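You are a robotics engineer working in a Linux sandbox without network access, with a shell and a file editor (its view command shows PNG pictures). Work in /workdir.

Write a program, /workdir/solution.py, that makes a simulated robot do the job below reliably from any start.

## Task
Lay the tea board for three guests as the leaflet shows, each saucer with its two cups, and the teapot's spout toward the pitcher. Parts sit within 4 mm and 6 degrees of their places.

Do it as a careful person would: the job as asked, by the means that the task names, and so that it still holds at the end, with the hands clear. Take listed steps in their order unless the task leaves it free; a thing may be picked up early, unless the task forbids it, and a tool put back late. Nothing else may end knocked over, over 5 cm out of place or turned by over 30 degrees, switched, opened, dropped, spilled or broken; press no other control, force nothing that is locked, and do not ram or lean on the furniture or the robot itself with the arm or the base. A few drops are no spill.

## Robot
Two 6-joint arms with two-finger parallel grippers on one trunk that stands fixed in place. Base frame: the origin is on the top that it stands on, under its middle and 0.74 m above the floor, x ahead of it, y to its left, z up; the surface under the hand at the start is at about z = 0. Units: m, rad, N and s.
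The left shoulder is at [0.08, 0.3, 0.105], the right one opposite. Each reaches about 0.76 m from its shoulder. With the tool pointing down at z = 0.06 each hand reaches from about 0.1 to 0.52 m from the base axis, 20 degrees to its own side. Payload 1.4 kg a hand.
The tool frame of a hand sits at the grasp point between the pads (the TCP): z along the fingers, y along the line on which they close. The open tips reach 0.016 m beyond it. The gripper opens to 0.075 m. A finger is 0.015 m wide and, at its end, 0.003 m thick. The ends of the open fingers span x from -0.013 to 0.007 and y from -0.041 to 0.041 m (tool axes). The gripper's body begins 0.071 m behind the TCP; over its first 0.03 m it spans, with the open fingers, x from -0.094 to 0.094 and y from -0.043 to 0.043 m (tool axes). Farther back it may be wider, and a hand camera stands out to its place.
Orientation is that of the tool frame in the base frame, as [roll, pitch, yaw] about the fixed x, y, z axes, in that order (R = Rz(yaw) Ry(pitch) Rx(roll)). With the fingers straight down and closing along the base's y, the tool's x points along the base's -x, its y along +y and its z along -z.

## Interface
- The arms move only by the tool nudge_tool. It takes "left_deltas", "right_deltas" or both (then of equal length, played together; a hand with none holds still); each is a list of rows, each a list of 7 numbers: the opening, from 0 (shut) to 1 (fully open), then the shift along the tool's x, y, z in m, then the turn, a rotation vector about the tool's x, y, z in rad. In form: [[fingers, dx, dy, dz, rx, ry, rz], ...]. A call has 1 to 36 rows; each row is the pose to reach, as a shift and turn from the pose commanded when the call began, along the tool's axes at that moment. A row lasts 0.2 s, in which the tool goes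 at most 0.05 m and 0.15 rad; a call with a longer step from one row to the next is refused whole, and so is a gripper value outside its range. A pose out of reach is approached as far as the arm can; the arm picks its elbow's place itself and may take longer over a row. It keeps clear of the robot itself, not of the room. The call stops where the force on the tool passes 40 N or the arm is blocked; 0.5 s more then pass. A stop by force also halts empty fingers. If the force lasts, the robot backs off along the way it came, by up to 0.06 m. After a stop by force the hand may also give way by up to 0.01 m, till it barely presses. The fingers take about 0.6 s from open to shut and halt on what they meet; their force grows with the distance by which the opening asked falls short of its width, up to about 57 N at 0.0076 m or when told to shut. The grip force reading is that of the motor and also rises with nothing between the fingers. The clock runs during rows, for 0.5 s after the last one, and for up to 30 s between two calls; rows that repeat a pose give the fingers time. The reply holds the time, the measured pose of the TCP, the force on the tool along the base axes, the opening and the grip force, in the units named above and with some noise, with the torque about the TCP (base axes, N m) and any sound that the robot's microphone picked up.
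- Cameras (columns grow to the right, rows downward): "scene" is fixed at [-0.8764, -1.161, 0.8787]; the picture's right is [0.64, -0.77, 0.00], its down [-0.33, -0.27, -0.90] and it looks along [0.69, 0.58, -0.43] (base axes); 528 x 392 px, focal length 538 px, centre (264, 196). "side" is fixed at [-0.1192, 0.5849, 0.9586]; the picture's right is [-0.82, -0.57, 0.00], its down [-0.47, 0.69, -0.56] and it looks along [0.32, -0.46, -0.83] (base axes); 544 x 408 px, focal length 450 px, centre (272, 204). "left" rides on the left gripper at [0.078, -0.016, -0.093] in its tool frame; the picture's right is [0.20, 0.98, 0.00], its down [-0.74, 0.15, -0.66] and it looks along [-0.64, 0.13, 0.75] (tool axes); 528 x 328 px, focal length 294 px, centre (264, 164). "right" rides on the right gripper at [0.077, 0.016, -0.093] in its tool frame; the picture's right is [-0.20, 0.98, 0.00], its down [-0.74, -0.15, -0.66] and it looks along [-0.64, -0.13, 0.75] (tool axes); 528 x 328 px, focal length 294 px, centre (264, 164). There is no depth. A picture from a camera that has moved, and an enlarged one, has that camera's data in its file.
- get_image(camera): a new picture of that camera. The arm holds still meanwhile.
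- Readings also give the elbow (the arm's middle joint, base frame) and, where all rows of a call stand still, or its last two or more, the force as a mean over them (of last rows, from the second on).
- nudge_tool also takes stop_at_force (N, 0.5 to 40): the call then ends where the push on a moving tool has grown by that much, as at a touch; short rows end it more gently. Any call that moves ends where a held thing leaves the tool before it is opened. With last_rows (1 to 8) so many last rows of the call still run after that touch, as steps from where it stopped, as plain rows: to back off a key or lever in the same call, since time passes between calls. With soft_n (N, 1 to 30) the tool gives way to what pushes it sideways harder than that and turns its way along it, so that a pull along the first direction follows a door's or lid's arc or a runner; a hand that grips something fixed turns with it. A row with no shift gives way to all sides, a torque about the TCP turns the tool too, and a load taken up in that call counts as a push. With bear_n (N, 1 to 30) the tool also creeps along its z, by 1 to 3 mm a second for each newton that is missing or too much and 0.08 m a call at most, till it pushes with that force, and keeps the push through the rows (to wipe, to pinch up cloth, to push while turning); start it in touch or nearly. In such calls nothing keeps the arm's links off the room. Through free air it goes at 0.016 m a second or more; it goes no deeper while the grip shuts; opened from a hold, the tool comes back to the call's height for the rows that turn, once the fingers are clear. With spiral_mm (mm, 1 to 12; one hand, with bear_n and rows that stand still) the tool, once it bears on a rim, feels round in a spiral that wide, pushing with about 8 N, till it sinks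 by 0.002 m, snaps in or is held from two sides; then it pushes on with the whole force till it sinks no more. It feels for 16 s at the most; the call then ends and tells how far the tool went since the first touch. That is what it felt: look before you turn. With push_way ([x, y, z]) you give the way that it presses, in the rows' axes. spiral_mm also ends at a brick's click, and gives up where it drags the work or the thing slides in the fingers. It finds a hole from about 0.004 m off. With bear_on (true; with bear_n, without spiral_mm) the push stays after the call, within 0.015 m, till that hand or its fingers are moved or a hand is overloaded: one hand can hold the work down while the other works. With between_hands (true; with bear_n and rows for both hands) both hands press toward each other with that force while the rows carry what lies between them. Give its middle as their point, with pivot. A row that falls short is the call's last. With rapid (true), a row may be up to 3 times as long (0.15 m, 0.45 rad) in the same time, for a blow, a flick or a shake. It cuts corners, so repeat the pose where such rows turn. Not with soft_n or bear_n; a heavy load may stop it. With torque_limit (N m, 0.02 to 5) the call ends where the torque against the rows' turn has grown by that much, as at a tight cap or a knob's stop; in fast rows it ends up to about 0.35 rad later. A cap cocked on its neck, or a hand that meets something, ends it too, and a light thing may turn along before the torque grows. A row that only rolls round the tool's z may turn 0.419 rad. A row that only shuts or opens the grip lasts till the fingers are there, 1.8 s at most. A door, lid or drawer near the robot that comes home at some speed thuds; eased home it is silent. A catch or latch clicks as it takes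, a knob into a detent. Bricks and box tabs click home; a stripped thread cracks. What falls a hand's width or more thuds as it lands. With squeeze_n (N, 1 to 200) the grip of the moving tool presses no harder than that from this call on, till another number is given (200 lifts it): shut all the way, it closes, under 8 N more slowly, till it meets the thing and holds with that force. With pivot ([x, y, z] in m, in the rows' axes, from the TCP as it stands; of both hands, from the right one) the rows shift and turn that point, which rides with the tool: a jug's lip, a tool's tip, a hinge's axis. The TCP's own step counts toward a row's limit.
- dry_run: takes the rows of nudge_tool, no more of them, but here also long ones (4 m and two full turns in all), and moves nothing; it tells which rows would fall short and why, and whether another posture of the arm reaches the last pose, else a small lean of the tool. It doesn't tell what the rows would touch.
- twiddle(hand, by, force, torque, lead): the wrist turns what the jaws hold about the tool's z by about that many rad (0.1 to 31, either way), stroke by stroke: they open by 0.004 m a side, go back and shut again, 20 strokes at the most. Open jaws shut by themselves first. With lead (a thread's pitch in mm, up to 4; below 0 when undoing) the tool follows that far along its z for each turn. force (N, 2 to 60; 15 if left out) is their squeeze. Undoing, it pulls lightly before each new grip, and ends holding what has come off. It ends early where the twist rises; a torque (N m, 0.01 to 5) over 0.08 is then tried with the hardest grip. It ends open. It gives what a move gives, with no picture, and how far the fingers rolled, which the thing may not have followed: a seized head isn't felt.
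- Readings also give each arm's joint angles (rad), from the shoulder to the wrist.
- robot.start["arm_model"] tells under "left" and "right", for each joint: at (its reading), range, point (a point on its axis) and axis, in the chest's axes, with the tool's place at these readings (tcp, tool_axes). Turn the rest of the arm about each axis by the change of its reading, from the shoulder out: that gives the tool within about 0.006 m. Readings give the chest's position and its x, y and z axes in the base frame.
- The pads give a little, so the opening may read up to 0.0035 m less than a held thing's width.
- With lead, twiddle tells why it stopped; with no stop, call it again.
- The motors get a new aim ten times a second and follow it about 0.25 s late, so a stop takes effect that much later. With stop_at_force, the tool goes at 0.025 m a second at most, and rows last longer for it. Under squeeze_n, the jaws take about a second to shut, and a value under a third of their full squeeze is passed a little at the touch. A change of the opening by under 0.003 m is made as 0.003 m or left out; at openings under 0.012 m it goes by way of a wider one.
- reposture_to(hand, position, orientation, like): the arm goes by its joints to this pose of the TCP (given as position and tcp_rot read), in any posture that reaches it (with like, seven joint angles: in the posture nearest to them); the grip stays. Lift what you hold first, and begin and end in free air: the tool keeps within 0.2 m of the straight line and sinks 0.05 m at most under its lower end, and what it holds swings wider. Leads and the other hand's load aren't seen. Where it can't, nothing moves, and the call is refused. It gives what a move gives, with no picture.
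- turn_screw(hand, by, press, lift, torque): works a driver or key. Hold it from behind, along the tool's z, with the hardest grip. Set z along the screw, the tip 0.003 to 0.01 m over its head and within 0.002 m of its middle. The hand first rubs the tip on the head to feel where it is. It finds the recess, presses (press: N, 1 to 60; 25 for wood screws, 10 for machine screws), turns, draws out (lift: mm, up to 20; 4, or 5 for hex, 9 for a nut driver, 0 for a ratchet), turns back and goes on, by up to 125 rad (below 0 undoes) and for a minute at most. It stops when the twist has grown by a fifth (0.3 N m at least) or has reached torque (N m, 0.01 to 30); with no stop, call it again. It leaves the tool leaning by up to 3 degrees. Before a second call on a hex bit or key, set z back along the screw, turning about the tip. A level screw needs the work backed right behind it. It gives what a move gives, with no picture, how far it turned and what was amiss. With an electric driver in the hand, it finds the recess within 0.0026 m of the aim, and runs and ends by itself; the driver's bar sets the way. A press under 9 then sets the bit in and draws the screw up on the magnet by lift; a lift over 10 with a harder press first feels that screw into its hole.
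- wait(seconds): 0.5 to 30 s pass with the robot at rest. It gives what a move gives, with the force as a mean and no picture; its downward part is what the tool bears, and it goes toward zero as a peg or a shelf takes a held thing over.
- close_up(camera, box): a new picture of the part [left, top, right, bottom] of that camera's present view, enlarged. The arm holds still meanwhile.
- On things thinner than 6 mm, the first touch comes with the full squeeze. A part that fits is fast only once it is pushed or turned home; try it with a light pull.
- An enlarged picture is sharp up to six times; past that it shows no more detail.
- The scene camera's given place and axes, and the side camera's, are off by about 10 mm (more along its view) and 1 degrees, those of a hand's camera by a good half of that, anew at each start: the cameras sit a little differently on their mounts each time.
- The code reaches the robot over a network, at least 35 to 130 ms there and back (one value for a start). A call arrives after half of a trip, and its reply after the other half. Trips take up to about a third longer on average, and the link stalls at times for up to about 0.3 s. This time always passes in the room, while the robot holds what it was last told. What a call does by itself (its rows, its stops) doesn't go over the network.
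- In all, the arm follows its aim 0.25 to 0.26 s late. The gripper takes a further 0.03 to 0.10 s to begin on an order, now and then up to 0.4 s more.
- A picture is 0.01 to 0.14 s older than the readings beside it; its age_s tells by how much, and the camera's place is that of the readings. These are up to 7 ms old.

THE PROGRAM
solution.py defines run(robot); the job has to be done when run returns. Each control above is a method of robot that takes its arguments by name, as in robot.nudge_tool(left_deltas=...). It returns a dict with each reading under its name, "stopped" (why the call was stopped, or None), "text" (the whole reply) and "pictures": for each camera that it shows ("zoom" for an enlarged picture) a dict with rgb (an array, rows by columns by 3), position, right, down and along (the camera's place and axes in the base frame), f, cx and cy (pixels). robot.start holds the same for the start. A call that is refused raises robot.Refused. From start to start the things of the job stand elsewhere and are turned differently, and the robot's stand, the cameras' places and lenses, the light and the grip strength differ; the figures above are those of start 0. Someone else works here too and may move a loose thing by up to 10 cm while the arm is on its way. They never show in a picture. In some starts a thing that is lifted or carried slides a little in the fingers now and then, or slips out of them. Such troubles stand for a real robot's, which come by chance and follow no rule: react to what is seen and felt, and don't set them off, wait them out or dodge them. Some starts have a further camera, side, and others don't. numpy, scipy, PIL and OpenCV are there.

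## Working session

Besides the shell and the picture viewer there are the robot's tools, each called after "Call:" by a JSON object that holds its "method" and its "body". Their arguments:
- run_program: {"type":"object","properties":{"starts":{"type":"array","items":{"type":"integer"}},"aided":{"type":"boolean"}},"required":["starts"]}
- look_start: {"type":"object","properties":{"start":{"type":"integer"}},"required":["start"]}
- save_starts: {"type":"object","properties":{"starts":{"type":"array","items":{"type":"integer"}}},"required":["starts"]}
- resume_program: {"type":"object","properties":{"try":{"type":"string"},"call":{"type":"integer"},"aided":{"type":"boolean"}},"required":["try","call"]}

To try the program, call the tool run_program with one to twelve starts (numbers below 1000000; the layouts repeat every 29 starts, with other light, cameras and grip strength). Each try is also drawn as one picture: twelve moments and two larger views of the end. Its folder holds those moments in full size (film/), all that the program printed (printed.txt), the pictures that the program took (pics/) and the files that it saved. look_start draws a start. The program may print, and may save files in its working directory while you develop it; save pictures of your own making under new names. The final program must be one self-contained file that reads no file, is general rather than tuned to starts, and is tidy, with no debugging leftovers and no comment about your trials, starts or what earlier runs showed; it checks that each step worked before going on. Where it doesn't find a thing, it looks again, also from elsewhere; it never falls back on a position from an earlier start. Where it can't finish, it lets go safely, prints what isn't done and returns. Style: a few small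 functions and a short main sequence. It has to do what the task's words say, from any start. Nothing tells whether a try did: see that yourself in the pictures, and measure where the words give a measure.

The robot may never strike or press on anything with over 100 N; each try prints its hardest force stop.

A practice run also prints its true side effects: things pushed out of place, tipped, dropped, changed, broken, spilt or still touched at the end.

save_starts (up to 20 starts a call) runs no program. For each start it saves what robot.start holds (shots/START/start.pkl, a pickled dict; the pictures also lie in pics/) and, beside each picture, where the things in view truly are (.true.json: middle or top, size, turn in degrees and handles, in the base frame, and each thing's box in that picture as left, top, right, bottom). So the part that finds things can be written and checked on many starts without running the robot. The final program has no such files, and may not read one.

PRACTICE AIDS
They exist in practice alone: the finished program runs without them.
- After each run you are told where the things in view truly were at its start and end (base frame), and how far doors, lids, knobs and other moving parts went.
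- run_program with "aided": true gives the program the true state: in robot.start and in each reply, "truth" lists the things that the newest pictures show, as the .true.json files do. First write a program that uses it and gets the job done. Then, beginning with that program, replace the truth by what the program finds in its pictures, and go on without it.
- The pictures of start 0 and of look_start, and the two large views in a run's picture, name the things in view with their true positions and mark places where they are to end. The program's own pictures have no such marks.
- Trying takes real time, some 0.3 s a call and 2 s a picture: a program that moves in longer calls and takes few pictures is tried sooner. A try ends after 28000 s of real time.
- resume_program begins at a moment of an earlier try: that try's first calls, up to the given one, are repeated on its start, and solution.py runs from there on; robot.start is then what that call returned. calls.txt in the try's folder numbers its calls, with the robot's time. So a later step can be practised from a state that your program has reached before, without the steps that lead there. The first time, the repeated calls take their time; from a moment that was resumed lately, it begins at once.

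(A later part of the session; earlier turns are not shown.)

```bash
cd /workdir/dev; export OMP_NUM_THREADS=1 OPENBLAS_NUM_THREADS=1; sed -n 260,640p src/p6_world.py
```

```text
    """The shape from above, in a square picture centred on the origin."""
    mask = np.zeros((size, size), np.uint8)
    for lump in shape.lumps:
        corners = np.round((moved(pose, lump)[:, :2] / cell + size // 2) * 16).astype(np.int32)
        cv2.fillConvexPoly(mask, cv2.convexHull(corners), 1, shift=4)
    return mask


def is_apart(point, others, distance):
    return all(np.linalg.norm((point - other)[:2]) > distance for other in others)


def overlong(mask, thing):
    """The patches of a mask on the ground's grid that are too long to be the thing."""
    _, blobs, sizes, _ = cv2.connectedComponentsWithStats(mask.astype(np.uint8))
    return mask & (np.hypot(*sizes.T[2:4]) * CELL > 2.6 * thing.shape.radius + 0.06)[blobs]


def holes_show(view, thing):
    """A bonus if the view shows the block's holes dark where they should be, a penalty if it doesn't."""
    pose = view.room @ thing.pose
    mouths = moved(pose, BLOCK_TOP)
    if thing.shape is not SHAPES["block"] or unit(mouths[1]) @ pose[:3, 2] > -0.25 or not view.contains(mouths).all():
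        return 0.0
    columns, rows = np.round(view.pixels(mouths)).astype(int).T
    first, between, second = tones(view.rgb)[rows, columns, 0]
    return 0.1 if between - max(first, second) > 0.15 else -0.4


def rim_hits(view, shape, pose, turns, screens):
    """For each turn of the pitcher, how many points of its rim near the expected lip would lie on edges."""
    shares, counts, patch = [], [], Patch(view, np.clip(view.pixels(moved(pose, shape.skin)), 0, view.size), 20)
    for turn in turns:
        points, tangents = view.edges(shape, pose @ turn, screens)
        x, y, z = moved(turn, points).T
        rim = (np.abs(np.arctan2(y, x)) < 1) & (z > 55 * MM)
        if rim.sum() < 6:
            return 0
        offset, clear = patch.match(*view.linearise(pose @ turn, points[rim], tangents[rim])[:2], 1.2)
        shares.append(np.mean(np.minimum(2 * clear, 1) * np.exp(-offset ** 2)))
        counts.append(rim.sum())
    return np.multiply(shares, np.mean(counts))


def from_above(view, image, level, beyond):
    """A picture of the view's size, laid onto the ground's grid at a height."""
    points = moved(view.room, GROUND + [0, 0, level])
    at = np.where(view.contains(points)[..., None], view.pixels(points), -9).astype(np.float32)
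    return cv2.remap(image.astype(np.float32), at, None, cv2.INTER_LINEAR, borderValue=beyond)


class World:
    """What is known of the things, and how pictures add to it."""

    def __init__(self):
        self.filter = Filter()
        self.things = table_setting(self.filter)
        self.fixtures = [(FOOT, shift(0.06, y)) for y in (-0.3, 0.3)] + [(POLE, np.eye(4))]

    def known(self, but=None):
        return [thing for thing in self.things.values() if thing.known and thing is not but]

    def solids(self, but=None):
        return self.fixtures + [(thing.shape, thing.pose) for thing in self.known(but)]

    def near(self, point, also):
        """The things worth a look from a point, the largest first."""
        ranges = {thing: np.linalg.norm(thing.middle - point) - thing.shape.radius for thing in self.known()}
        near = [thing for thing in sorted(ranges, key=ranges.get)[:7] if ranges[thing] < 0.2]
        return sorted((thing for thing in ranges if thing in near or thing in also), key=lambda t: -t.shape.radius)

    def top_of(self, thing):
        """The thing itself if nothing stands on it, else what has to come off first."""
        return next((self.top_of(other) for other in self.known() if other.parent is thing), thing)

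    def neighbour(self, thing):
        """What has to go first to make room round a thing; parts in their seats go only for one that has fallen."""
        points = moved(thing.pose, thing.shape.skin)
        gaps = {other: other.shape.distance(moved(inv(other.pose), points)).min() for other in self.known(but=thing)
                if other.support and (thing.fallen or not other.placed)}
        return next((self.top_of(other) for other in sorted(gaps, key=gaps.get) if gaps[other] < 0.05), thing)

    def screens(self, view, thing):
        """Whatever else may hide the thing, in the camera's frame."""
        room = view.room
        others = self.solids(but=thing) + [screen for arm, _, gap in view.stances for screen in arm.screens(gap)]
        return [(shape, room @ pose) for shape, pose in others]

    def expected(self, view, frame, shape):
        """A shape's pose in the camera's frame, and that pose's covariance."""
        pose, rows = view.room @ frame.pose, frame.motion_from(view.camera)
        return pose, rows @ self.filter.cov @ rows.T + fit_doubt(view, shape, pose)

    def accept(self, view, frame, shape, fit):
        """Corrects all estimates by a fit that began at the frame's expected pose."""
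        soften = np.linalg.inv(np.eye(6) + fit.info @ fit_doubt(view, shape, view.room @ frame.pose))
        self.filter.update(frame.motion_from(view.camera), soften @ fit.info, soften @ fit.pull)

    def colour_match(self, view, thing, fit):
        """How much of the thing's fitted outline has its colour, and how much of that patch spills over."""
        pose, screens = view.room @ thing.pose @ pose_of(fit.step), self.screens(view, thing)
        depth = np.linalg.norm(moved(pose, thing.shape.middle[None]))
        nearer = [(s, T) for s, T in screens if np.linalg.norm(moved(T, s.middle[None])) + s.radius / 2 < depth
                  or s is PALM or s in FINGER_SCREENS.values()]
        outline, own = view.silhouette([(thing.tinted, pose)]), view.colours == thing.colour
        inside = outline & ~view.silhouette(nearer)
        blobs = cv2.connectedComponents((own & (inside | ~view.silhouette(screens))).astype(np.uint8))[1]
        spill = np.sum(np.isin(blobs, blobs[inside & own]) & ~outline)
        return np.sum(inside & own) / (inside.sum() + 1), spill / (inside.sum() + spill + 1)

    def measure(self, view, thing):
        """Fits the thing's edges near where it is expected; None if the view shows too little of it."""
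        pose, prior = self.expected(view, thing, thing.shape)
        if not view.contains(moved(pose, thing.shape.skin)).any():
            return None
        fit = fit_edges(view, thing.shape, pose, 2 * prior, self.screens(view, thing))
        if fit:
            fit.surprise = fit.step @ np.linalg.solve(prior, fit.step)
        return fit

    def refine(self, views, thing):
        """Corrects the estimates by each view that bears them out: the count of edges and the merit in each."""
        outcome = {}
        for view in views:
            fit = self.measure(view, thing)
            telling = fit and fit.count > 16 * np.log(fit.doubt)
            outcome[view] = (fit.count, fit.hits - max(fit.surprise - 12, 0) / 150) if telling else (0, 0)
            if outcome[view][1] > 0.5:
                self.accept(view, thing, thing.shape, fit)
        return outcome

    def track(self, views, thing, anew=False):
        """Refines the thing's pose; anew, also which way it faces. True if it is seen, False if it is missed."""
        start, (same, *others) = self.filter.save(), thing.kind.turns
        counts, merits = np.transpose(list(self.refine(views, thing).values()))
        if not counts.any():
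            return None
        weights, options = np.minimum(counts, 150), [(merits, same, 0, self.filter.save())]
        doubtful = bool(counts.sum() > 60 and (anew or merits[counts > 0].min() < 0.78))
        telling = np.flatnonzero(counts > 0.4 * weights.max())
        leaders = {telling[0], telling[merits[telling].argmin()]}
        trials = [*product([same], (2.5, 6), leaders)] * doubtful + [(turn, 5, telling[0]) for turn in others] * anew
        for turn, shifts, first in trials:
            self.filter.load(start)
            thing.turn(turn)
            thing.loosen(thing.play() * shifts ** 2)
            for arm, *_ in views[0].stances:
                arm.hand.loosen(ASTRAY * (not thing.held and not views[0].anchored))
            outcome = self.refine(views[first:] + views[:first], thing)
            shown, merits = np.transpose([outcome[view] for view in views])
            options.append((merits * np.minimum(1.3 * shown / (counts + 1), 1), turn, shifts, self.filter.save()))
        scores = np.array([np.average(np.maximum(merits, 0.5), weights=weights) for merits, *_ in options])
        turned, shifts = np.transpose([(turn is not same, shifts) for _, turn, shifts, _ in options])
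        scores[1:] *= scores[1:] > (0.7 if scores[0] > 0.55 else 0.6)
        if scores.max() < scores[turned == 0].max() + 0.03:
            scores -= turned + 0.032 * np.sqrt(shifts)
        merits, *_, state = options[scores.argmax()]
        seen = np.average(merits, weights=weights) > 0.5
        self.filter.load(state if seen else start)
        note("track", thing, seen, counts, options, scores.argmax(), start)
        views[0].anchored |= seen and not thing.held
        if seen and anew and thing.shape is SHAPES["pitcher"]:
            self.find_lip(views, thing)
        return bool(seen) if seen or counts.sum() > (60 if thing.support else 250) else None

    def guesses(self, view, thing):
        """Spots where a patch of the thing's colour and outline lies on bare table: (score, pose in the room)."""
        own, bare = view.colours == thing.colour, view.colours == TABLE
        evidence = np.dstack([1.0 * own - bare, 2.0 * bare - 1])
        evidence[view.silhouette(self.screens(view, thing))] = 0, 0.6
        level = moved(thing.kind.rest, thing.shape.skin)[:, 2].max() * 0.6
        ground = from_above(view, evidence, level, (0, 0.3))
        coloured = ground[..., 0] > 0
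        bulky = ndimage.binary_opening(coloured, iterations=1 + int(thing.kind.width / 20))
        ground[overlong(coloured, thing) & ~(bulky & ~overlong(bulky, thing)), 0] = 0
        left, top, width, height = cv2.boundingRect((ground[..., 0] > 0.9).astype(np.uint8))
        if not width:
            return []
        size = int(thing.shape.radius / CELL) + 5
        box = np.s_[max(top - size, 0):top + height + size, max(left - size, 0):left + width + size]
        yaws, scores = np.arange(0, np.pi, np.pi / 16) if thing.kind.ways else [0.0], []
        for yaw in yaws:
            inside = footprint(thing.tinted, spin(Z_AXIS, yaw) @ thing.kind.rest, CELL, 2 * size + 1)
            ring = cv2.dilate(inside, np.ones((7, 7))) - cv2.dilate(inside, np.ones((3, 3)))
            fill, clear = (cv2.filter2D(ground[box][..., k], -1, mask / mask.sum(), borderType=cv2.BORDER_CONSTANT)
                           for k, mask in enumerate((inside, ring)))
            scores.append((fill > 0.1) * (fill + clear))
        best, turn = np.max(scores, 0), np.argmax(scores, 0)
        peaks = (best > 0.7) & (best == cv2.dilate(best, np.ones((size, size))))
        return [(best[i, j], flat(*GROUND[box][i, j], yaws[turn[i, j]]) @ thing.kind.rest)
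                for i, j in np.argwhere(peaks)]

    def patches(self, thing, views):
        """Points where the views agree on a patch of the thing's colour that nothing known explains."""
        levels, votes = np.arange(0.005, 0.14, 0.01), 0
        for view in views:
            hidden = view.silhouette(screen for screen in self.screens(view, thing) if screen[0] not in SHAPES.values())
            parts = {other: (other.shape, view.room @ other.pose) for other in self.known() if other.support}
            alike = view.silhouette(parts[other] for other in parts if other.colour == thing.colour)
            own = (view.colours == thing.colour) & ((thing.colour != RED) | (view.hues[0] > 0.3))
            evidence = own * np.where(ndimage.binary_dilation(alike, iterations=5), 0.5, 1)
            evidence = (evidence - (~own & ~view.silhouette(parts.values()))) * ~hidden
            votes += np.dstack([from_above(view, evidence, level, 0) for level in levels])
        blobs = ndimage.value_indices(ndimage.label(votes > 0.55 * len(views))[0], ignore_value=0).values()
        blobs = [np.c_[GROUND[i, j, :2], levels[k]][k < k.min() + 7] for i, j, k in blobs]
        longest = 2.6 * thing.shape.radius + 0.09
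        blobs = [blob for blob in blobs if len(blob) > 20 and np.ptp(blob, axis=0).max() < longest]
        return [blob.mean(0) for blob in sorted(blobs, key=len, reverse=True)[:4]]

    def clues(self, thing, views):
        """Points at which the thing seems to stand, or where its colour shows."""
        standing = sorted(self.candidates(thing, views), key=lambda candidate: -candidate[0])
        points = [moved(inv(view.room) @ seen, thing.shape.middle[None])[0]
                  for merit, _, view, seen in standing if merit > 0.12]
        points = (self.patches(thing, views) if thing.support else []) + points
        return [point for k, point in enumerate(points) if is_apart(point, points[:k], 0.03)]

    def try_pose(self, view, thing):
        """Fits the thing near a guessed pose: (merit, pose in the room)."""
        seen, prior = self.expected(view, thing, thing.shape)
        fit = fit_edges(view, thing.shape, seen, prior, self.screens(view, thing))
        if not fit:
            return 0.0, thing.local
        seen = seen @ pose_of(fit.step)
        shown = fit.count / (len(view.edges(thing.shape, seen, [])[0]) + 1)
        shown *= view.contains(moved(seen, thing.shape.skin)).mean()
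        return fit.hits * min(1, 0.6 + 0.5 * shown), thing.local @ pose_of(fit.step)

    def verify(self, views, thing):
        """How well the views bear out the thing's pose, by its edges and its colour."""
        counts, merits = [10], [0]
        for view in views:
            if fit := self.measure(view, thing):
                fill, spill = self.colour_match(view, thing, fit)
                counts.append(fit.count)
                merits.append(fit.hits - 0.5 * (1 - fill) - 1.3 * spill)
        return np.average(merits, weights=counts), sum(counts)

    def candidates(self, thing, views):
        """The likeliest places of the thing on the table: (merit, thing, view, pose in that camera's frame)."""
        guesses = []
        for _, pose, view in sorted(((*g, v) for v in views for g in self.guesses(v, thing)), key=lambda g: -g[0]):
            if len(guesses) < 6 and sum(np.linalg.norm((pose - other)[:3, 3]) < 0.04 for other, _ in guesses) < 2:
                guesses.append((pose, view))
        for guess, view in guesses:
            merit, pose = best_of(self.try_pose(view, thing.rest_at(guess @ turn, GUESSED))
                                  for turn in thing.kind.turns)
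            if merit > 0.45:
                yield self.verify(views, thing.rest_at(pose, GUESSED / 3))[0], thing, view, view.room @ pose

    def find(self, things, views, least=0.25):
        """Looks for the things anywhere on the table; a spot goes to the one that fits it best."""
        found = [candidate for thing in things for candidate in self.candidates(thing, views)]
        for merit, thing, view, seen in sorted(found, key=lambda candidate: -candidate[0]):
            pose = inv(view.room) @ seen
            middle = moved(pose, thing.shape.middle[None])
            taken = any(np.linalg.norm(middle - other.middle) < 0.03 for other in self.known())
            taken |= any(shape.distance(moved(inv(place), middle)) < 3 * MM for shape, place in self.solids())
            note("find", view, thing, merit, thing.known, taken, pose)
            if merit > least and not thing.known and not taken:
                self.settle(view, thing, pose)
                shown = {other: other.contains(moved(other.room @ pose, thing.shape.skin)).sum() for other in views}
                self.refine(sorted((other for other in views if other is not view), key=shown.get, reverse=True), thing)

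    def credit(self, views, thing):
        """How many edges speak for the thing's pose; fewer if it reaches into something, or its holes don't show."""
        merit, count = self.verify(views, thing)
        points = moved(thing.pose, thing.shape.skin)
        gaps = [other.shape.distance(moved(inv(other.pose), points)) for other in self.known(but=thing)]
        merit += 25 * min(np.min([points[:, 2], *gaps]) + 4 * MM, 0)
        merit += np.mean([holes_show(view, thing) for view in views])
        note("fallen", thing, merit, count)
        return (merit - 0.4) * count

    def identify(self, thing, views, points):
        """Looks whether the thing stands, or lies any way at one of the points; the pose with most credit counts."""
        start = self.filter.save()
        self.find([thing], views, 0.35)
        if not thing.support:
            return
        options = [(35, start), (1.25 * self.credit(views, thing) if thing.known else 0, self.filter.save())]
        turns = TUMBLES[:, :4 if thing.kind.ways else 1].reshape(-1, 4, 4) @ shift(*-thing.shape.middle)
        for point, k in product(points, range(len(views))):
            self.filter.load(start)
            fits = [self.try_pose(views[k], thing.lie_at(pose, TUMBLED)) for pose in shift(*point) @ turns]
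            for _ in range(4):
                pose = best_of(fits)[1]
                fits = [(merit * (other[:3, 2] @ pose[:3, 2] < 0.95), other) for merit, other in fits]
                self.filter.load(start)
                self.refine(views[k:] + views[:k], thing.lie_at(pose, TUMBLED / 2))
                thing.known = True
                options.append((self.credit(views, thing), self.filter.save()))
        self.filter.load(best_of(options)[1])

    def find_lip(self, views, thing):
        """Turns the pitcher's estimate to where its rim shows the lip, which is too slight to stand out in a fit."""
        turns = spin(Z_AXIS, np.arange(-30, 31, 3) * DEG)
        hits = np.zeros(len(turns))
        for view in views:
            if fit := self.measure(view, thing):
                pose = view.room @ thing.pose @ pose_of(fit.step * [1, 1, 1, 1, 1, 0])
                hits += rim_hits(view, thing.shape, pose, turns, self.screens(view, thing))
        note("lip", hits)
        if hits.max() > hits[9:12].max() + 3:
            thing.turn(turns[hits.argmax()])
            thing.loosen(np.diag([0, 0, 0, 0, 0, 2.5 * DEG]) ** 2)

    def find_seated(self, thing, views):
        """Looks whether a lost thing is on its seat. If nothing stands on it, its colour has to show there too."""
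        for view in views:
            self.track([view], self.things["board"])
        start = self.filter.save()
        thing.parent, thing.local = thing.support, thing.seat
        self.filter.reset(thing.span, thing.play() * 9)
        seen = self.track(views, thing, anew=True)
        fits = [(fit.count, fit.hits, self.colour_match(view, thing, fit)[0])
                for view in views if (fit := self.measure(view, thing)) and fit.count > 40]
        counts, hits, fills = np.reshape(fits, (-1, 3)).T
        note("seated", thing, seen, fits)
        if self.top_of(thing) is not thing:
            thing.known = seen is not False
        elif seen and fits:
            thing.known = np.average(hits, weights=counts) > (0.66 if len(fits) > 1 else 0.8) and fills.min() > 0.4
        if not thing.known:
            self.filter.load(start)

    def settle(self, view, thing, pose):
        """Takes a pose that was fitted in the view as that of a thing at rest on the table."""
        thing.rest_at(pose, ANYWHERE)
        thing.known = True
        seen = view.room @ pose
        fit = fit_edges(view, thing.shape, seen, np.diag(spread(0.3 * MM, 0.005) ** 2), self.screens(view, thing))
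        if fit:
            fit.pull += fit.info @ step_of(inv(thing.local) @ pose)
            self.accept(view, thing, thing.shape, fit)

    def find_leaflet(self, views):
        """Adds the leaflet as an obstacle, by the line behind the board where its white foot meets the table."""
        white = 0
        for view in views:
            paper = 1.0 * np.isin(view.colours, (GREY, BLUE)) - (view.colours == TABLE)
            white += from_above(view, paper * ~view.silhouette(self.screens(view, None)), 0, 0)
        board = self.things["board"].pose
        x, y, _ = np.moveaxis(moved(inv(board), GROUND), -1, 0)
        behind = (np.abs(x - 0.25) < 0.15) & (np.abs(y) < 0.2)
        yaws, scores = heading(board) + np.arange(-12, 13) * DEG, []
        for yaw in yaws:
            x, y, _ = np.moveaxis(moved(spin(Z_AXIS, -yaw), np.mgrid[-50:51, -50:51, 0:1].T[0] * CELL), -1, 0)
            line = (np.abs(x) < 0.012) * (np.abs(y) < 0.24) * np.where((x > 0) & (np.abs(y) < 0.21), 1.0, -1.0)
            scores.append(cv2.filter2D(np.clip(white, -1, 1), -1, line) * behind)
        turn, i, j = np.unravel_index(np.argmax(scores), np.shape(scores))
        note("leaflet", np.max(scores))
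        self.fixtures.append((LEAFLET, flat(*GROUND[i, j], yaws[turn])))

    def check_fingers(self, arm):
        """Locates the camera on its hand by the fingers that its first picture shows."""
        view = View(arm.camera, arm.camera.first, [arm])
        for side, finger in arm.fingers.items():
            pose, prior = self.expected(view, finger, FINGERS[side])
            fit = fit_edges(view, FINGERS[side], pose, prior, [(PALM, inv(arm.camera.local))])
            if fit and fit.hits > 0.5:
                self.accept(view, finger, FINGERS[side], fit)


def fit_doubt(view, shape, pose):
    """The covariance that is left in a perfect fit, by flaws of the model and of the picture."""
    sight = shape.middle - inv(pose)[:3, 3]
    distance = np.linalg.norm(sight)
    blur = 0.15 * MM + 0.25 * distance / view.focal
    cov = np.diag(spread(blur, 1.5 * blur / shape.radius) ** 2)
    cov[:3, :3] += np.outer(sight, sight) * (blur / shape.radius) ** 2
    centre = adjoint(shift(*shape.middle))
    return centre @ cov @ centre.T
```

```bash
cd /workdir/dev; export OMP_NUM_THREADS=1 OPENBLAS_NUM_THREADS=1; python ov.py 037_start122 545 547 549:blue_saucer 549r:blue_saucer 660r 662r 2>&1 | tail -3; ls s*.py | tr '\n' ' '; grep -l searches.pkl *.py
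```

```text
s1.py s10.py s2.py s3.py s4.py s5.py s6.py s7.py s8.py s9.py shp.py sol_keep.py d6.py
hooks.py
t16.py
t21.py
t4.py
```

View /workdir/dev/a.png

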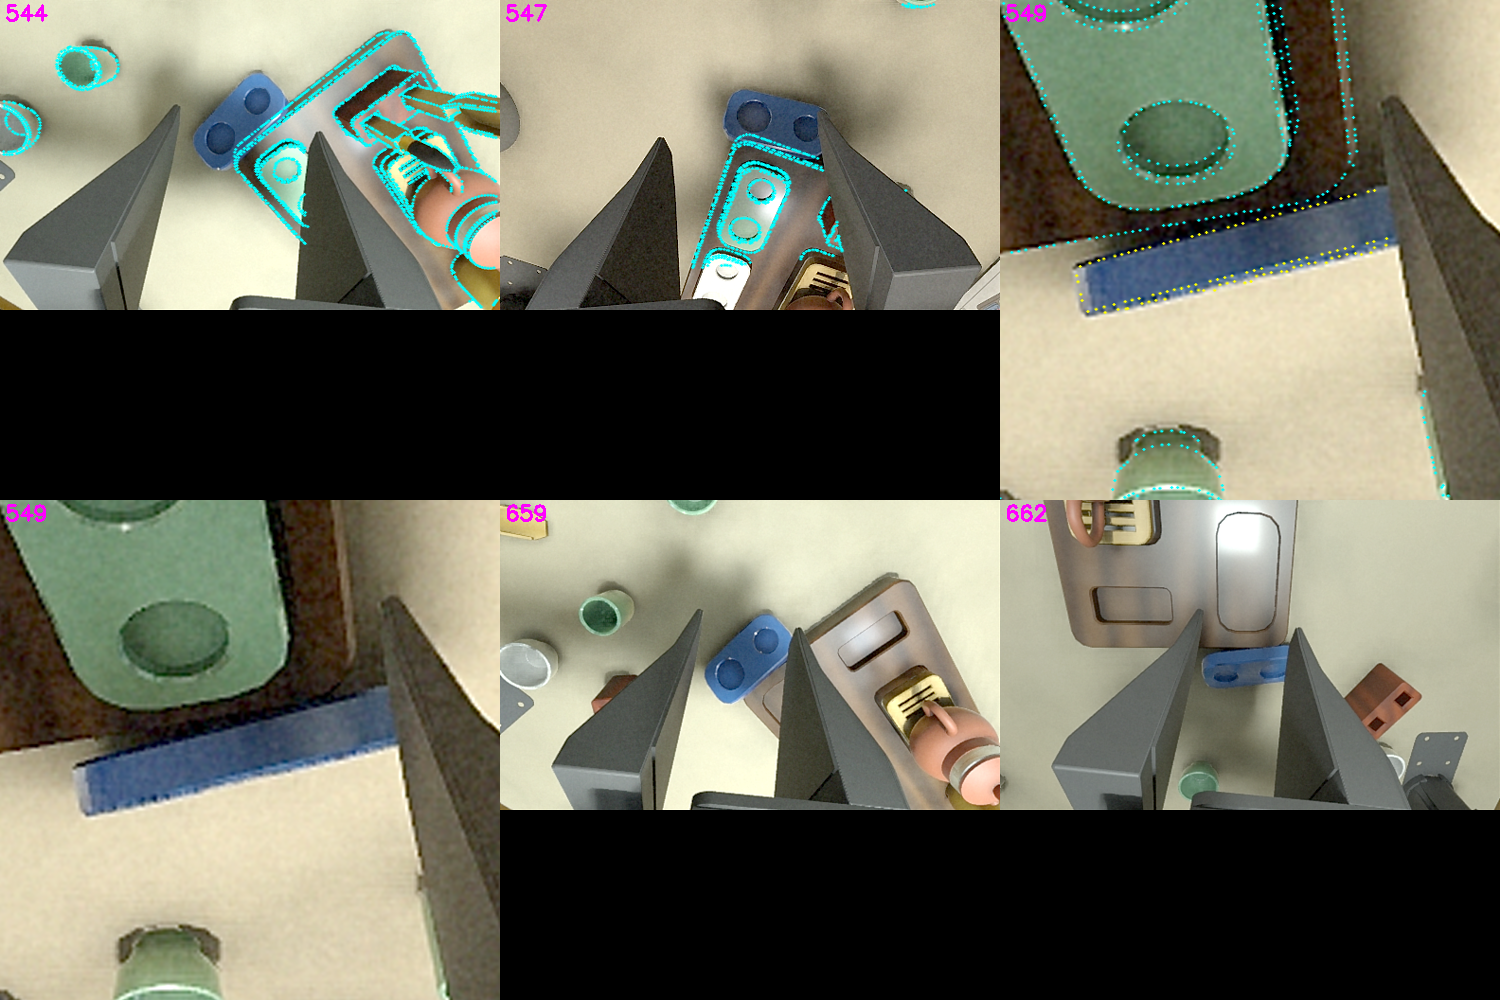

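```bash
cd /workdir/dev; cat t21.py; echo ------; cat dry2.py; echo -----; sed -n 150,230p hooks.py; python -c "import mujoco" 2>&1 | tail -1
```

```text
from d6 import *
core.note=lambda *a:0
for pat in ('034_start1034','034_start1046'):
  run='/workdir/runs/'+pat
  for s in pickles(run+'/searches.pkl'):
    if s['call'] not in (725,750,146): continue
    stub=Stub(run); R=stub.R; job=restore(stub,s['state']); t=job.world.things[s['name']]; V=[]; W=job.world
    for k in range(s['call']+1,s['call']+10):
        if len(V)==3: break
        if R[k][0]=='nudge_tool':
            for a in job.arms:
                if a.side+'_deltas' in R[k][1]: a.read(R[k][2])
        if R[k][0]=='get_image': stub.k=k-1; V.append({a.side:a for a in job.arms}[R[k][1]['camera']].look())
    for v in V: W.track([v],job.board)
    print(pat,s['call'],t.seen_at[:3,3]*1e3,[p*1e3 for p in W.patches(t,V)],[p*1e3 for p in W.clues(t,V)])
------
"""stuck cases from runs, or random toppled things on the board"""
from dry import *; import d6,os
def why(W,arms,t):
    around=surroundings(W,t); free=Relief([(t.shape,shift(z=2*MM)@t.pose)]); print('pose',t.middle*1e3,'up',t.up*100,'x',t.pose[:3,0]*100)
    for kind,grips in t.kind.clasps(t.shape):
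        print(kind.width,*[[int(np.isfinite(effort(A,t.pose@grips,kind.open_gap,t.way_up,r)).sum()) for r in(free,Relief(W.solids(but=t)),around)] for A in arms])
def finish(tag,W,arms,t):
    if os.environ.get('WHY'): why(W,arms,t)
    t0=time.time(); job=Dry(W,arms,routes=False,all=True)
    k=job.parts.index(t); job.parts=job.parts[:k+1]
    try: job.lay()
    except Failed as e: job.out.append(f'FAILED')
    print(tag,t.name,round(time.time()-t0),'s',*job.out,flush=True)
if sys.argv[1]=='runs':
    for pat in('030_start1028','030_start1032'):
        for k,job,t,V,tr in d6.searches(pat):
            if k not in('1028:606','1032:306'): continue
            core.note=lambda *a:0; W=job.world; c=np.array(tr['centre']); W.identify(t,V,[p for p in W.clues(t,V) if not is_apart(p,[c],0.08)]); finish(k,W,job.arms,t)
else:
  for seed in (range(*map(int,sys.argv[1].split(':'))) if ':' in sys.argv[1] else map(int,sys.argv[1:])):
    rng=np.random.default_rng(seed); W,arms=s9.world(seed%29); parts=list(W.things.values())[1:]
    t=W.things[str(rng.choice(['infuser','pitcher','block','scoop','brush','lid','strainer','green aroma cup','white aroma cup','blue aroma cup','green tasting cup','white tasting cup','blue tasting cup','white saucer']))]
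    if seed>=500: t=W.things[['infuser','infuser','white aroma cup','green tasting cup','pitcher','block','lid','strainer'][seed%8]]
    if seed>=600: t=W.things['teapot']
    if seed>=700: t=W.things[['white saucer','blue saucer','grate','pan','green saucer'][seed%5]]
    if seed>=900: t=W.things['scoop']
    for p in parts[:parts.index(t)]: p.parent,p.local,p.known,p.placed=p.support,p.seat,True,True
    relief=Relief(W.solids(but=t)); t.known=True
    lie=0 if t.name in('lid','strainer','white saucer','scoop','brush') else 63 if 'tasting' in t.name else 90
    if seed>=500: lie=140 if t.name=='lid' else 180
    if seed>=600: lie=[180,113,51][seed%3]
    if seed>=700: lie=90 if seed<800 else 180
    if seed>=900: lie=[90,180,270][seed%3]
    while True:
        pose=W.things['board'].pose@flat(*rng.uniform([-.13-.1*(seed>=700),-.2-.15*(seed>=700)],[.11,.2+.15*(seed>=700)]),0,rng.uniform(0,6.3))@spin(X_AXIS,lie*DEG)@t.kind.rest@shift(*-t.shape.middle); P=moved(pose,t.shape.skin)
        pose=shift(z=(relief.heights[relief.cells(P)]-P[:,2]).max())@pose; low=moved(pose,t.shape.skin)[:,2].min()
        if low<0.042 and (low<0.003 or relief.heights[relief.cells(pose@[*t.shape.middle,1])]>low-.006): break
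    if 300<=seed<400:
        t=W.things[['infuser','white aroma cup','green tasting cup','pitcher','blue tasting cup'][seed%5]]; W,arms=s9.world(seed%29); parts=list(W.things.values())[1:]; t=W.things[t.name]
        for p in parts[:parts.index(t)]: p.parent,p.local,p.known,p.placed=p.support,p.seat,True,True
        relief=Relief(W.solids(but=t)); t.known=True; B=W.things['board'].pose
        while True:
            side=rng.choice([0,0,1,-1]); along=rng.uniform(-.8,.8); yaw=rng.normal()*.25+rng.choice([0,np.pi])+(0 if side==0 else np.pi/2)
            pose=spin(Z_AXIS,yaw)@spin(X_AXIS,(63 if 'tasting' in t.name else 90)*DEG)@shift(*-t.shape.middle); P=moved(pose,t.shape.skin); pose=shift(z=-P[:,2].min())@pose
            pose=B@(shift(-.101-P[:,0].max(),along*.17) if side==0 else shift(along*.09,side*(.181+(-side*P[:,1]).max())))@pose
            if (relief.widened[relief.cells(moved(pose,t.shape.skin))][:,3]<.026).all() and all(np.linalg.norm(o.middle-pose[:3,3])>.07 for o in W.known(but=t) if o.support): break
    t.lie_at(pose,FALLEN); finish(f"{seed} {(inv(W.things['board'].pose)@[*t.middle,1])[:3]*1e3}",W,arms,t)
-----
if INJECT:
    RNG = np.random.default_rng(START)
    pools = (["infuser", "pitcher"], ["block", "scoop", "teapot", "lid", "strainer", "brush"], ["green aroma cup", "white aroma cup"], ["green tasting cup", "white tasting cup", "white saucer"])
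    DROPS = {str(RNG.choice(p)) for p in pools} | {str(RNG.choice(pools[1]))}
    plain_put, plain_hold = Job.put, Job.take
    def put(job, arm):
        thing, W = arm.load, job.world
        if thing.name not in DROPS: return plain_put(job, arm)
        DROPS.remove(thing.name); relief = Relief(W.solids(but=thing)); over = RNG.random() < 0.4; spots = free_spots(W, thing, relief, np.eye(4)); want = RNG.uniform(40, 90) * DEG
        spots = spots[np.abs(spots[:, 1, 3] - job.board.pose[1, 3]) < 0.42]
        for k in range(1200):
            at = thing.target[:3, 3] + [*RNG.uniform(-.07, .07, 2), 0] if over and k < 600 else spots[RNG.integers(len(spots)), :3, 3]
            pose = flat(*at[:2], 0, RNG.uniform(0, 2 * np.pi)) @ spin(X_AXIS, want * (1 - k % 600 / 900)) @ spin(Z_AXIS, RNG.uniform(0, 2 * np.pi)) @ thing.kind.rest; skin = moved(pose, thing.shape.skin)
            hand = shift(z=0.04 + (relief.widened[relief.cells(skin)][:, 3] - skin[:, 2]).max()) @ pose @ inv(thing.local)
            if hand[2, 2] > -0.3: continue
            q = arm.joints(hand)
            if leeway(q) > 0.15 and arm.sign * q[0] > -0.8 and relief.room(arm.cloud(q, arm.body(FULL_GAP)), 0.02, arm) > 0.014: break
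        else: return plain_put(job, arm)
        job.travel(arm, q); arm.assume(arm.q); say("INJECT drop", thing.name, "over" if over else "", thing.middle * 1e3); thing.lose(); arm.load = None; arm.grip(FULL_GAP)
        raise Failed("injected drop")
    Job.put = put
    plain_thing_hold = Thing.hold
    def hold(thing, *a):
        plain_thing_hold(thing, *a)
        if RNG.random() < 0.25 and not thing.fallen:
            off = np.array([RNG.uniform(-4, 4), 0, RNG.uniform(-5, 2), 0, RNG.uniform(-10, 10), 0]); say("INJECT slide", thing.name, off)
            thing.local = PINCH @ pose_of(off * spread(MM, DEG)) @ inv(PINCH) @ thing.local; thing.filter.reset(thing.span, thing.play())
    Thing.hold = hold
```

```bash
cd /workdir/dev; cat src/p7_arm.py; sed -n 1,213p src/p2_shapes.py
```

```text
# ---------------------------------------------------------------- the arms

ROW = np.array([0.04, 0.13])
HELD_UP = 2.3 * MM
CIRCLE = np.array([(np.cos(t), np.sin(t), np.sin(2 * t)) for t in np.arange(9) * np.pi / 4]
                  + [(-0.4, 0, 0), (0, 0, 0)])


def length(step):
    """A step's length in rows at full speed."""
    return np.max(np.linalg.norm(step.reshape(2, 3), axis=1) / ROW)


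def standoff(hand, share=1.0):
    """Where the open hand waits and looks before it comes to a pose, and where it goes from there."""
    return shift(z=0.02 * share) @ hand @ shift(0.015 * share, 0, -0.04 * share)


def eased(rows):
    """The shares of a way that is gone in about so many rows, with half steps at both ends."""
    count = int(np.ceil(rows))
    return np.r_[(np.arange(count) + 0.5) / count, 1] if rows > 0.15 else np.ones(1)


class Arm:
    """One arm: what is known of its errors, and how it moves."""

    def __init__(self, robot, filter, side):
        self.robot, self.side, self.sign = robot, side, 1 if side == "left" else -1
        self.base = shift(0.06, 0.3 * self.sign)
        self.foot = Frame(filter, self.base, spread(7 * MM, 0.5 * DEG))
        self.chain = Chain(filter, self.foot)
        self.hand = Frame(filter, np.eye(4), spread(0.5 * MM, 0.15 * DEG), self.chain)
        self.read(robot.start)
        self.camera = Camera(filter, robot, side, spread(4 * MM, 0.5 * DEG), self.hand, self.reading)
        self.fingers = {k: Frame(filter, shift(y=k * self.gap / 2), spread(0.3 * MM, 0.003), self.hand)
                        for k in FINGERS}
        self.opening, self.load, self.held_gap, self.tried = 0.0, None, 0.0, []

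    def read(self, reply):
        axes = Rotation.from_euler("xyz", reply[self.side + "_tcp_rot"]).as_matrix()
        self.gap, self.force = reply[self.side + "_finger_gap"], np.linalg.norm(reply[self.side + "_ft_force"])
        self.stand_at(frame(reply[self.side + "_position"], axes))

    def stand_at(self, reading):
        self.reading, self.q = reading, inverse(inv(self.base) @ reading)
        self.assume(self.q)

    def assume(self, q):
        """Moves the model to a posture. The hand's unexplained error fades with the distance."""
        if q is not self.chain.q:
            keep, hand = 0.9 * np.exp(-np.linalg.norm(q - self.chain.q) / 0.6), self.hand
            hand.filter.replace(hand.span, keep * np.eye(len(hand.filter.cov))[hand.span])
            hand.filter.cov[hand.span, hand.span] += (1 - keep ** 2) * np.diag(hand.sigma ** 2)
            hand.local = pose_of(keep * step_of(hand.local))
            self.chain.set(q)

    @property
    def pose(self):
        self.assume(self.q)
        return self.hand.pose

    def joints(self, hands):
        """The readings at which the hand truly has these poses."""
        q = inverse(inv(self.foot.pose) @ hands @ inv(self.hand.local))
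        return q - self.chain.slack(q - self.chain.slack(q))

    def links(self, q):
        """Where the links and the hand truly are at these readings."""
        return self.foot.pose @ forward(q + self.chain.slack(q))

    def body(self, gap):
        """Points all over the hand, in its frame."""
        return np.vstack([finger_points(gap), HAND_BODY, moved(self.camera.local, CAMERA_BODY)])

    def headroom(self, q):
        """How much nearer the robot lets the hand come to its own body, at these readings."""
        links = self.base @ forward(q)
        balls = moved(links[..., 6, :, :], HAND_BALLS[:, :3] * [1, self.sign, 1])
        gaps = np.minimum(TRUNK.distance(balls), UPPER_ARM_BODY.distance(moved(inv(links[..., 1, :, :]), balls)))
        return (gaps - HAND_BALLS[:, 3]).min(-1)

    def cloud(self, q, body):
        """Points all over the forearm and the hand's body in the room, at these readings."""
        links = self.links(q)
        return np.concatenate([moved(links[..., 2, :, :], FOREARM_BODY), moved(links[..., 6, :, :], body)], -2)

    def screens(self, gap):
        """The parts of the arm that may hide things: (shape, pose)."""
        hand, links = self.hand.pose, self.foot.pose @ self.chain.links
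        fingers = [(shape, hand @ shift(y=side * gap / 2)) for side, shape in FINGER_SCREENS.items()]
        return fingers + [(PALM, hand)] + [(shape, links[k]) for k, shape in LINK_SCREENS.items()]

    def look(self):
        """A new picture; its camera's place also tells where the hand has come to rest."""
        picture = self.robot.get_image(camera=self.side)["pictures"][self.side]
        self.stand_at(camera_pose(picture) @ inv(self.camera.nominal))
        return View(self.camera, picture, [self])

    def play(self, steps, **options):
        """Plays steps from where the hand is."""
        lead = np.linspace(0, steps[0], int(length(steps[0])) + 2)[1:-1]
        rows = [[self.opening, *step] for step in (*lead, *steps)]
        try:
            reply = self.robot.nudge_tool(**{self.side + "_deltas": rows}, **options)
        except self.robot.Refused as refusal:
            raise Failed(f"a move was refused: {refusal}")
        self.read(reply)
        note("play", self, steps, options, reply)
        if self.load and (self.gap < self.held_gap - 7 * MM or "left the tool" in str(reply["stopped"])):
            self.load.lose()
            self.load = None
            raise Failed("it slipped out of the fingers")
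        return reply["stopped"]

    def follow(self, *postures):
        """Goes from posture to posture by the joints."""
        poses = []
        for start, end in zip((self.q, *postures), postures):
            way = self.base @ forward(np.linspace(start, end, 400))[:, 6]
            rows = np.cumsum([length(step_of(step)) for step in inv(way[:-1]) @ way[1:]])
            poses += list(way[1:][np.searchsorted(rows, rows[-1] * eased(rows[-1]))])
        for k in range(0, len(poses), 30):
            if self.play([step_of(inv(self.reading) @ pose) for pose in poses[k:k + 30]]):
                raise Failed("the arm was stopped on its way")

    def glide(self, hand, pace=0.5, **options):
        """Goes straight to a pose. True if nothing stopped it."""
        step = step_of(inv(self.pose) @ hand)
        return not self.play(eased(length(step) / pace)[:, None] * step, **options)

    def miss(self, hand, point):
        """How far a point of the hand is from where a pose would have it, along the room's axes."""
        back = shift(*-(hand @ point)[:3, 3])
        return step_of(back @ self.pose @ inv(back @ hand))

    def creep(self, hand, point, tolerances, tries):
        """Corrects the pose until a point of the hand is where it should be, or the hand bears on something."""
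        for _ in range(tries):
            if np.linalg.norm(self.miss(hand, point) / tolerances) > 1 and self.force < 22:
                self.glide(hand)

    def lower(self, hand, point, wriggle=False):
        """Goes down to a pose, in growing circles while it is held up. True if a point of the hand gets there."""
        self.glide(hand, 0.2)
        aim, pivot = hand, shift(*(hand @ point)[:3, 3])
        for radius in (2.2 * MM, 3.5 * MM, 5 * MM)[:2 + wriggle]:
            miss = self.miss(hand, point)
            if miss[2] > HELD_UP or wriggle:
                x, y, turn = CIRCLE.T * radius
                centre = shift(*-miss[:2] / 2, -MM * (miss[2] > HELD_UP))
                circle = shift(x, y) @ centre @ pivot @ spin(Z_AXIS, turn / 0.12) @ inv(pivot) @ aim
                self.play([step_of(step) for step in inv(aim) @ circle])
                note("circle", self, radius, miss, self.miss(hand, point))
                aim, wriggle = circle[-1], False
        arrived = self.miss(hand, point)[2] < HELD_UP
        if np.linalg.norm(self.miss(aim, point)[:3]) > HELD_UP:
            self.play([step_of(inv(aim) @ shift(z=1 * MM) @ self.pose)])
        return arrived

    def withdraw(self):
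        self.glide(standoff(self.pose))

    def grip(self, gap, squeeze=20):
        self.opening = min(gap / FULL_GAP, 1.0)
        self.play(np.zeros((2, 6)), squeeze_n=squeeze)


# ---------------------------------------------------------------- shapes (sizes given in mm)

class Sweep:
    """A profile of (offset, z) points swept round a rectangle of half sides `core`."""

    def __init__(self, profile, core=(0, 0), at=(0, 0), cut=False, lip=None):
        self.profile, self.core, self.at = (np.array(v, float) * MM for v in (profile, core, (*at, 0)))
        self.cut, self.lip = cut, lip
        sides = np.diff(self.profile, axis=0)
        normals = np.vstack([[0, -1], unit(sides[:, ::-1] * [1, -1]), [0, 1]])
        sharp = np.sum(normals[1:] * normals[:-1], 1) < 0.83
        blend = unit(normals[1:] + normals[:-1])
        section = [[*self.profile[0], 0, -1]]
        for k, side in enumerate(sides):
            ends = [[*self.profile[j], *(normals[k + 1] if sharp[j] else blend[j])] for j in (k, k + 1)]
            section += list(np.linspace(*ends, int(np.linalg.norm(side) / (2 * MM)) + 2))
        section = np.array(section + [[*self.profile[-1], 0, 1]])
        self.grid, outward = self._sweep(section[:, :2])
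        self.normals = np.dstack([outward * section[:, 2:3], 0 * outward[..., :1] + section[:, 3:]])
        rings = self._sweep(self.profile[sharp])[0]
        self.creases = rings.reshape(-1, 3), unit(np.roll(rings, 1, 0) - np.roll(rings, -1, 0)).reshape(-1, 3)
        self.lumps = [self.grid.reshape(-1, 3)]

    def _sweep(self, section):
        corners = self.core * [(1, 1), (-1, 1), (-1, -1), (1, -1), (1, 1)]
        ring = []
        for k in range(4):
            arc = np.linspace(k, k + 1, 16, endpoint=False) * np.pi / 2
            count = int(self.core[k % 2] / MM)
            ring += [(*corners[k], angle) for angle in arc]
            ring += [(*p, (k + 1) * np.pi / 2) for p in np.linspace(corners[k], corners[k + 1], count, endpoint=False)]
        ring = np.array(ring)[:, None]
        outward = np.dstack([np.cos(ring[..., 2]), np.sin(ring[..., 2])])
        points = np.dstack([ring[..., :2] + outward * section[:, :1], 0 * ring[..., :1] + section[:, 1:]])
        points[..., :2] += outward * self._bulge(points)[..., None]
        return points + self.at, outward

    def _bulge(self, X):
        """How far a pouring lip (reach, half angle, height where it begins) stands out toward +x."""
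        if self.lip is None:
            return np.zeros(X.shape[:-1])
        reach, angle, foot = self.lip
        around = np.exp(-(np.arctan2(X[..., 1], X[..., 0]) / angle) ** 2)
        up = np.clip((X[..., 2] - foot * MM) / (self.profile[:, 1].max() - foot * MM), 0, 1.1)
        return reach * MM * around * up ** 2

    @cached_property
    def _table(self):
        """Signed distances to the profile on a fine grid: its corner, its cell size and the values."""
        cell = 0.2 * MM
        corner = np.array([-3 * MM, self.profile[:, 1].min() - 3 * MM])
        closed = np.vstack([[-4 * MM, self.profile[0, 1]], self.profile, [-4 * MM, self.profile[-1, 1]]])
        outline = (closed - corner) / cell
        solid = np.zeros(outline.max(0).astype(int)[::-1] + 16, np.uint8)
        cv2.fillPoly(solid, [np.round(outline * 16).astype(np.int32)], 1, shift=4)
        outside, inside = (cv2.distanceTransform(m, cv2.DIST_L2, 5) for m in (1 - solid, solid))
        return corner, cell, (outside - np.maximum(inside - 1, 0)) * cell

    def distance(self, X):
        corner, cell, table = self._table
        X = X - self.at
        x, y = np.abs(X[..., 0]) - self.core[0], np.abs(X[..., 1]) - self.core[1]
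        offset = np.hypot(np.maximum(x, 0), np.maximum(y, 0)) - self._bulge(X)
        u, v = (offset - corner[0]) / cell, (X[..., 2] - corner[1]) / cell
        col, row = np.clip(u, 0, table.shape[1] - 1), np.clip(v, 0, table.shape[0] - 1)
        return table[(row + 0.5).astype(int), (col + 0.5).astype(int)] + np.hypot(u - col, v - row) * cell


class Tube:
    """A bent round bar through (x, z, radius) points."""
    cut = False
    creases = np.zeros((0, 3)), np.zeros((0, 3))

    def __init__(self, path):
        self.path = np.array(path, float) * MM
        fine = np.vstack([np.linspace(a, b, 6, endpoint=False) for a, b in zip(self.path, self.path[1:])]
                         + [self.path[-1]])
        dx, dz = unit(np.gradient(fine[:, :2], axis=0)).T
        angle = np.linspace(0, 2 * np.pi, 16, endpoint=False)[:, None]
        self.normals = np.dstack([-dz * np.cos(angle), np.sin(angle) + 0 * dx, dx * np.cos(angle)])
        self.grid = np.c_[fine[:, 0], 0 * dx, fine[:, 1]] + self.normals * fine[:, 2:]
        self.lumps = [self.grid[:, k:k + 7].reshape(-1, 3) for k in range(0, len(fine) - 1, 6)]

    def distance(self, X):
        gaps = []
        for start, step in zip(self.path, np.diff(self.path, axis=0)):
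            x, z = X[..., 0] - start[0], X[..., 2] - start[1]
            t = np.clip((x * step[0] + z * step[1]) / (step[:2] @ step[:2]), 0, 1)
            axis = np.sqrt((x - t * step[0]) ** 2 + X[..., 1] ** 2 + (z - t * step[1]) ** 2)
            gaps.append(axis - start[2] - t * step[2])
        return np.min(gaps, 0)


class Bar:
    """A solid through rectangular sections (z, x0, x1, y0, y1)."""
    grid = None

    def __init__(self, sections, cut=False):
        self.sections, self.cut = np.array(sections, float) * MM, cut
        corners = np.stack([self.sections[:, [i, j, 0]] for i, j in ((1, 3), (2, 3), (2, 4), (1, 4))])
        along = unit(np.diff(corners, axis=1))
        sharp = np.r_[True, np.sum(along[:, 1:] * along[:, :-1], -1).min(0) < 0.8, True]
        ends = [pair for line in corners for pair in zip(line, line[1:])]
        ends += [pair for k in range(4) for pair in zip(corners[k - 1, sharp], corners[k, sharp])]
        lines = [np.linspace(a, b, int(np.linalg.norm(b - a) / (1.5 * MM)) + 2) for a, b in ends]
        self.creases = np.vstack(lines), np.vstack([unit(np.gradient(line, axis=0)) for line in lines])
        self.lumps = [self.creases[0]]

    def distance(self, X):
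        x, y, z = np.moveaxis(X, -1, 0)
        heights = self.sections[:, 0]
        x0, x1, y0, y1 = (np.interp(z, heights, side) for side in self.sections.T[1:])
        beyond = np.maximum([x0 - x, y0 - y, heights[0] - z], [x - x1, y - y1, z - heights[-1]])
        return np.linalg.norm(np.maximum(beyond, 0), axis=0) + np.minimum(beyond.max(0), 0)


class Shape:
    """Solids joined, and cut out, in the order given."""

    def __init__(self, *solids):
        self.solids = solids
        lumps = [lump for solid in solids if not solid.cut for lump in solid.lumps]
        self.lumps = [lump[ConvexHull(lump).vertices] for lump in lumps]
        self.clouds = [np.vstack([thinned(lump, 3 * MM), hull]) for lump, hull in zip(lumps, self.lumps)]
        points = np.vstack(lumps)
        self.low, self.high = points.min(0), points.max(0)
        self.middle, self.radius = (self.low + self.high) / 2, np.linalg.norm(self.high - self.low) / 2
        self.skin, self.foot = thinned(points, 7 * MM), np.abs(points[points[:, 2] < self.low[2] + MM, :2]).max(0)
        self.creases = self._on_surface(*(np.vstack(c) for c in zip(*(solid.creases for solid in solids))))

    def distance(self, X):
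        gap = np.inf
        for solid in self.solids:
            gap = np.maximum(gap, -solid.distance(X)) if solid.cut else np.minimum(gap, solid.distance(X))
        return gap

    def _on_surface(self, points, tangents):
        keep = np.abs(self.distance(points)) < 0.4 * MM
        return points[keep], tangents[keep]

    def edges(self, eye):
        """Points and tangents of the creases and of the outline that is seen from eye."""
        found = [self.creases]
        for solid in self.solids:
            if solid.grid is None:
                continue
            both = np.dstack([solid.grid, solid.normals])
            facing = np.sum((eye - solid.grid) * solid.normals, -1)
            for a, b in ((np.s_[1:], np.s_[:-1]), (np.s_[:, 1:], np.s_[:, :-1]), (0, -1)):
                turns = facing[a] * facing[b] < 0
                share = facing[a][turns] / (facing[a] - facing[b])[turns]
                point, normal = np.hsplit(both[a][turns] + share[:, None] * (both[b] - both[a])[turns], 2)
                found.append((point, unit(np.cross(normal, eye - point))))
        outline = [np.vstack(c) for c in zip(*found[1:])]
        found = [self.creases, self._on_surface(*outline)] if outline else found
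        return tuple(np.vstack(c) for c in zip(*found))

    def hides(self, points, eye):
        """Which of the points lie behind this shape as seen from eye."""
        rays = unit(eye - points) + 1e-9
        a, b = (self.low - 2 * MM - points) / rays, (self.high + 2 * MM - points) / rays
        t = np.maximum(np.minimum(a, b).max(1), 0)
        end = np.minimum(np.maximum(a, b).min(1), np.linalg.norm(eye - points, axis=1))
        hidden, stride = np.zeros(len(points), bool), np.arange(6) * 0.8 * MM
        k = np.flatnonzero(t < end)
        while len(k):
            gap = self.distance(points[k, None] + (t[k, None] + stride)[..., None] * rays[k, None])
            hidden[k] = gap.min(1) < -0.4 * MM
            t[k] += stride[-1] + np.maximum(gap[:, -1], stride[1])
            k = k[~hidden[k] & (t[k] < end[k])]
        return hidden


def one_per_cell(points, cell):
    keys = np.floor(points / cell).astype(np.int64) @ 4096 ** np.arange(points.shape[1])
    return np.unique(keys, return_index=True)[1]


def thinned(points, cell):
    return points[one_per_cell(points, cell)]


def box(low, high):
    return Shape(Bar([(z, low[0], high[0], low[1], high[1]) for z in (low[2], high[2])]))


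def crust(low, high, step=14):
    """Points all over the faces of a box."""
    sides = [np.linspace(a, b, int((b - a) / step) + 2) for a, b in zip(low, high)]
    points = np.stack(np.meshgrid(*sides), -1).reshape(-1, 3)
    return points[((points == low) | (points == high)).any(1)] * MM


def slab(half_x, half_y, profile, **options):
    """A rectangle whose corners are rounded by the largest offset in its profile."""
    radius = max(offset for offset, _ in profile)
    return Sweep(profile, (half_x - radius, half_y - radius), **options)


def pocket(at, half_x, half_y, radius, floor, top, bevel):
    profile = [(radius, floor), (radius, top - bevel), (radius + bevel, top), (radius + bevel, top + 1)]
    return Sweep(profile, (half_x - radius, half_y - radius), at, cut=True)


def well(at, radius, floor, top, bevel):
    return pocket(at, radius, radius, radius, floor, top, bevel)


def peg(sections, x=0.0, cut=False):
    """A square bar through (z, half side) sections."""
    return Bar([(z, x - half, x + half, -half, half) for z, half in sections], cut)
```

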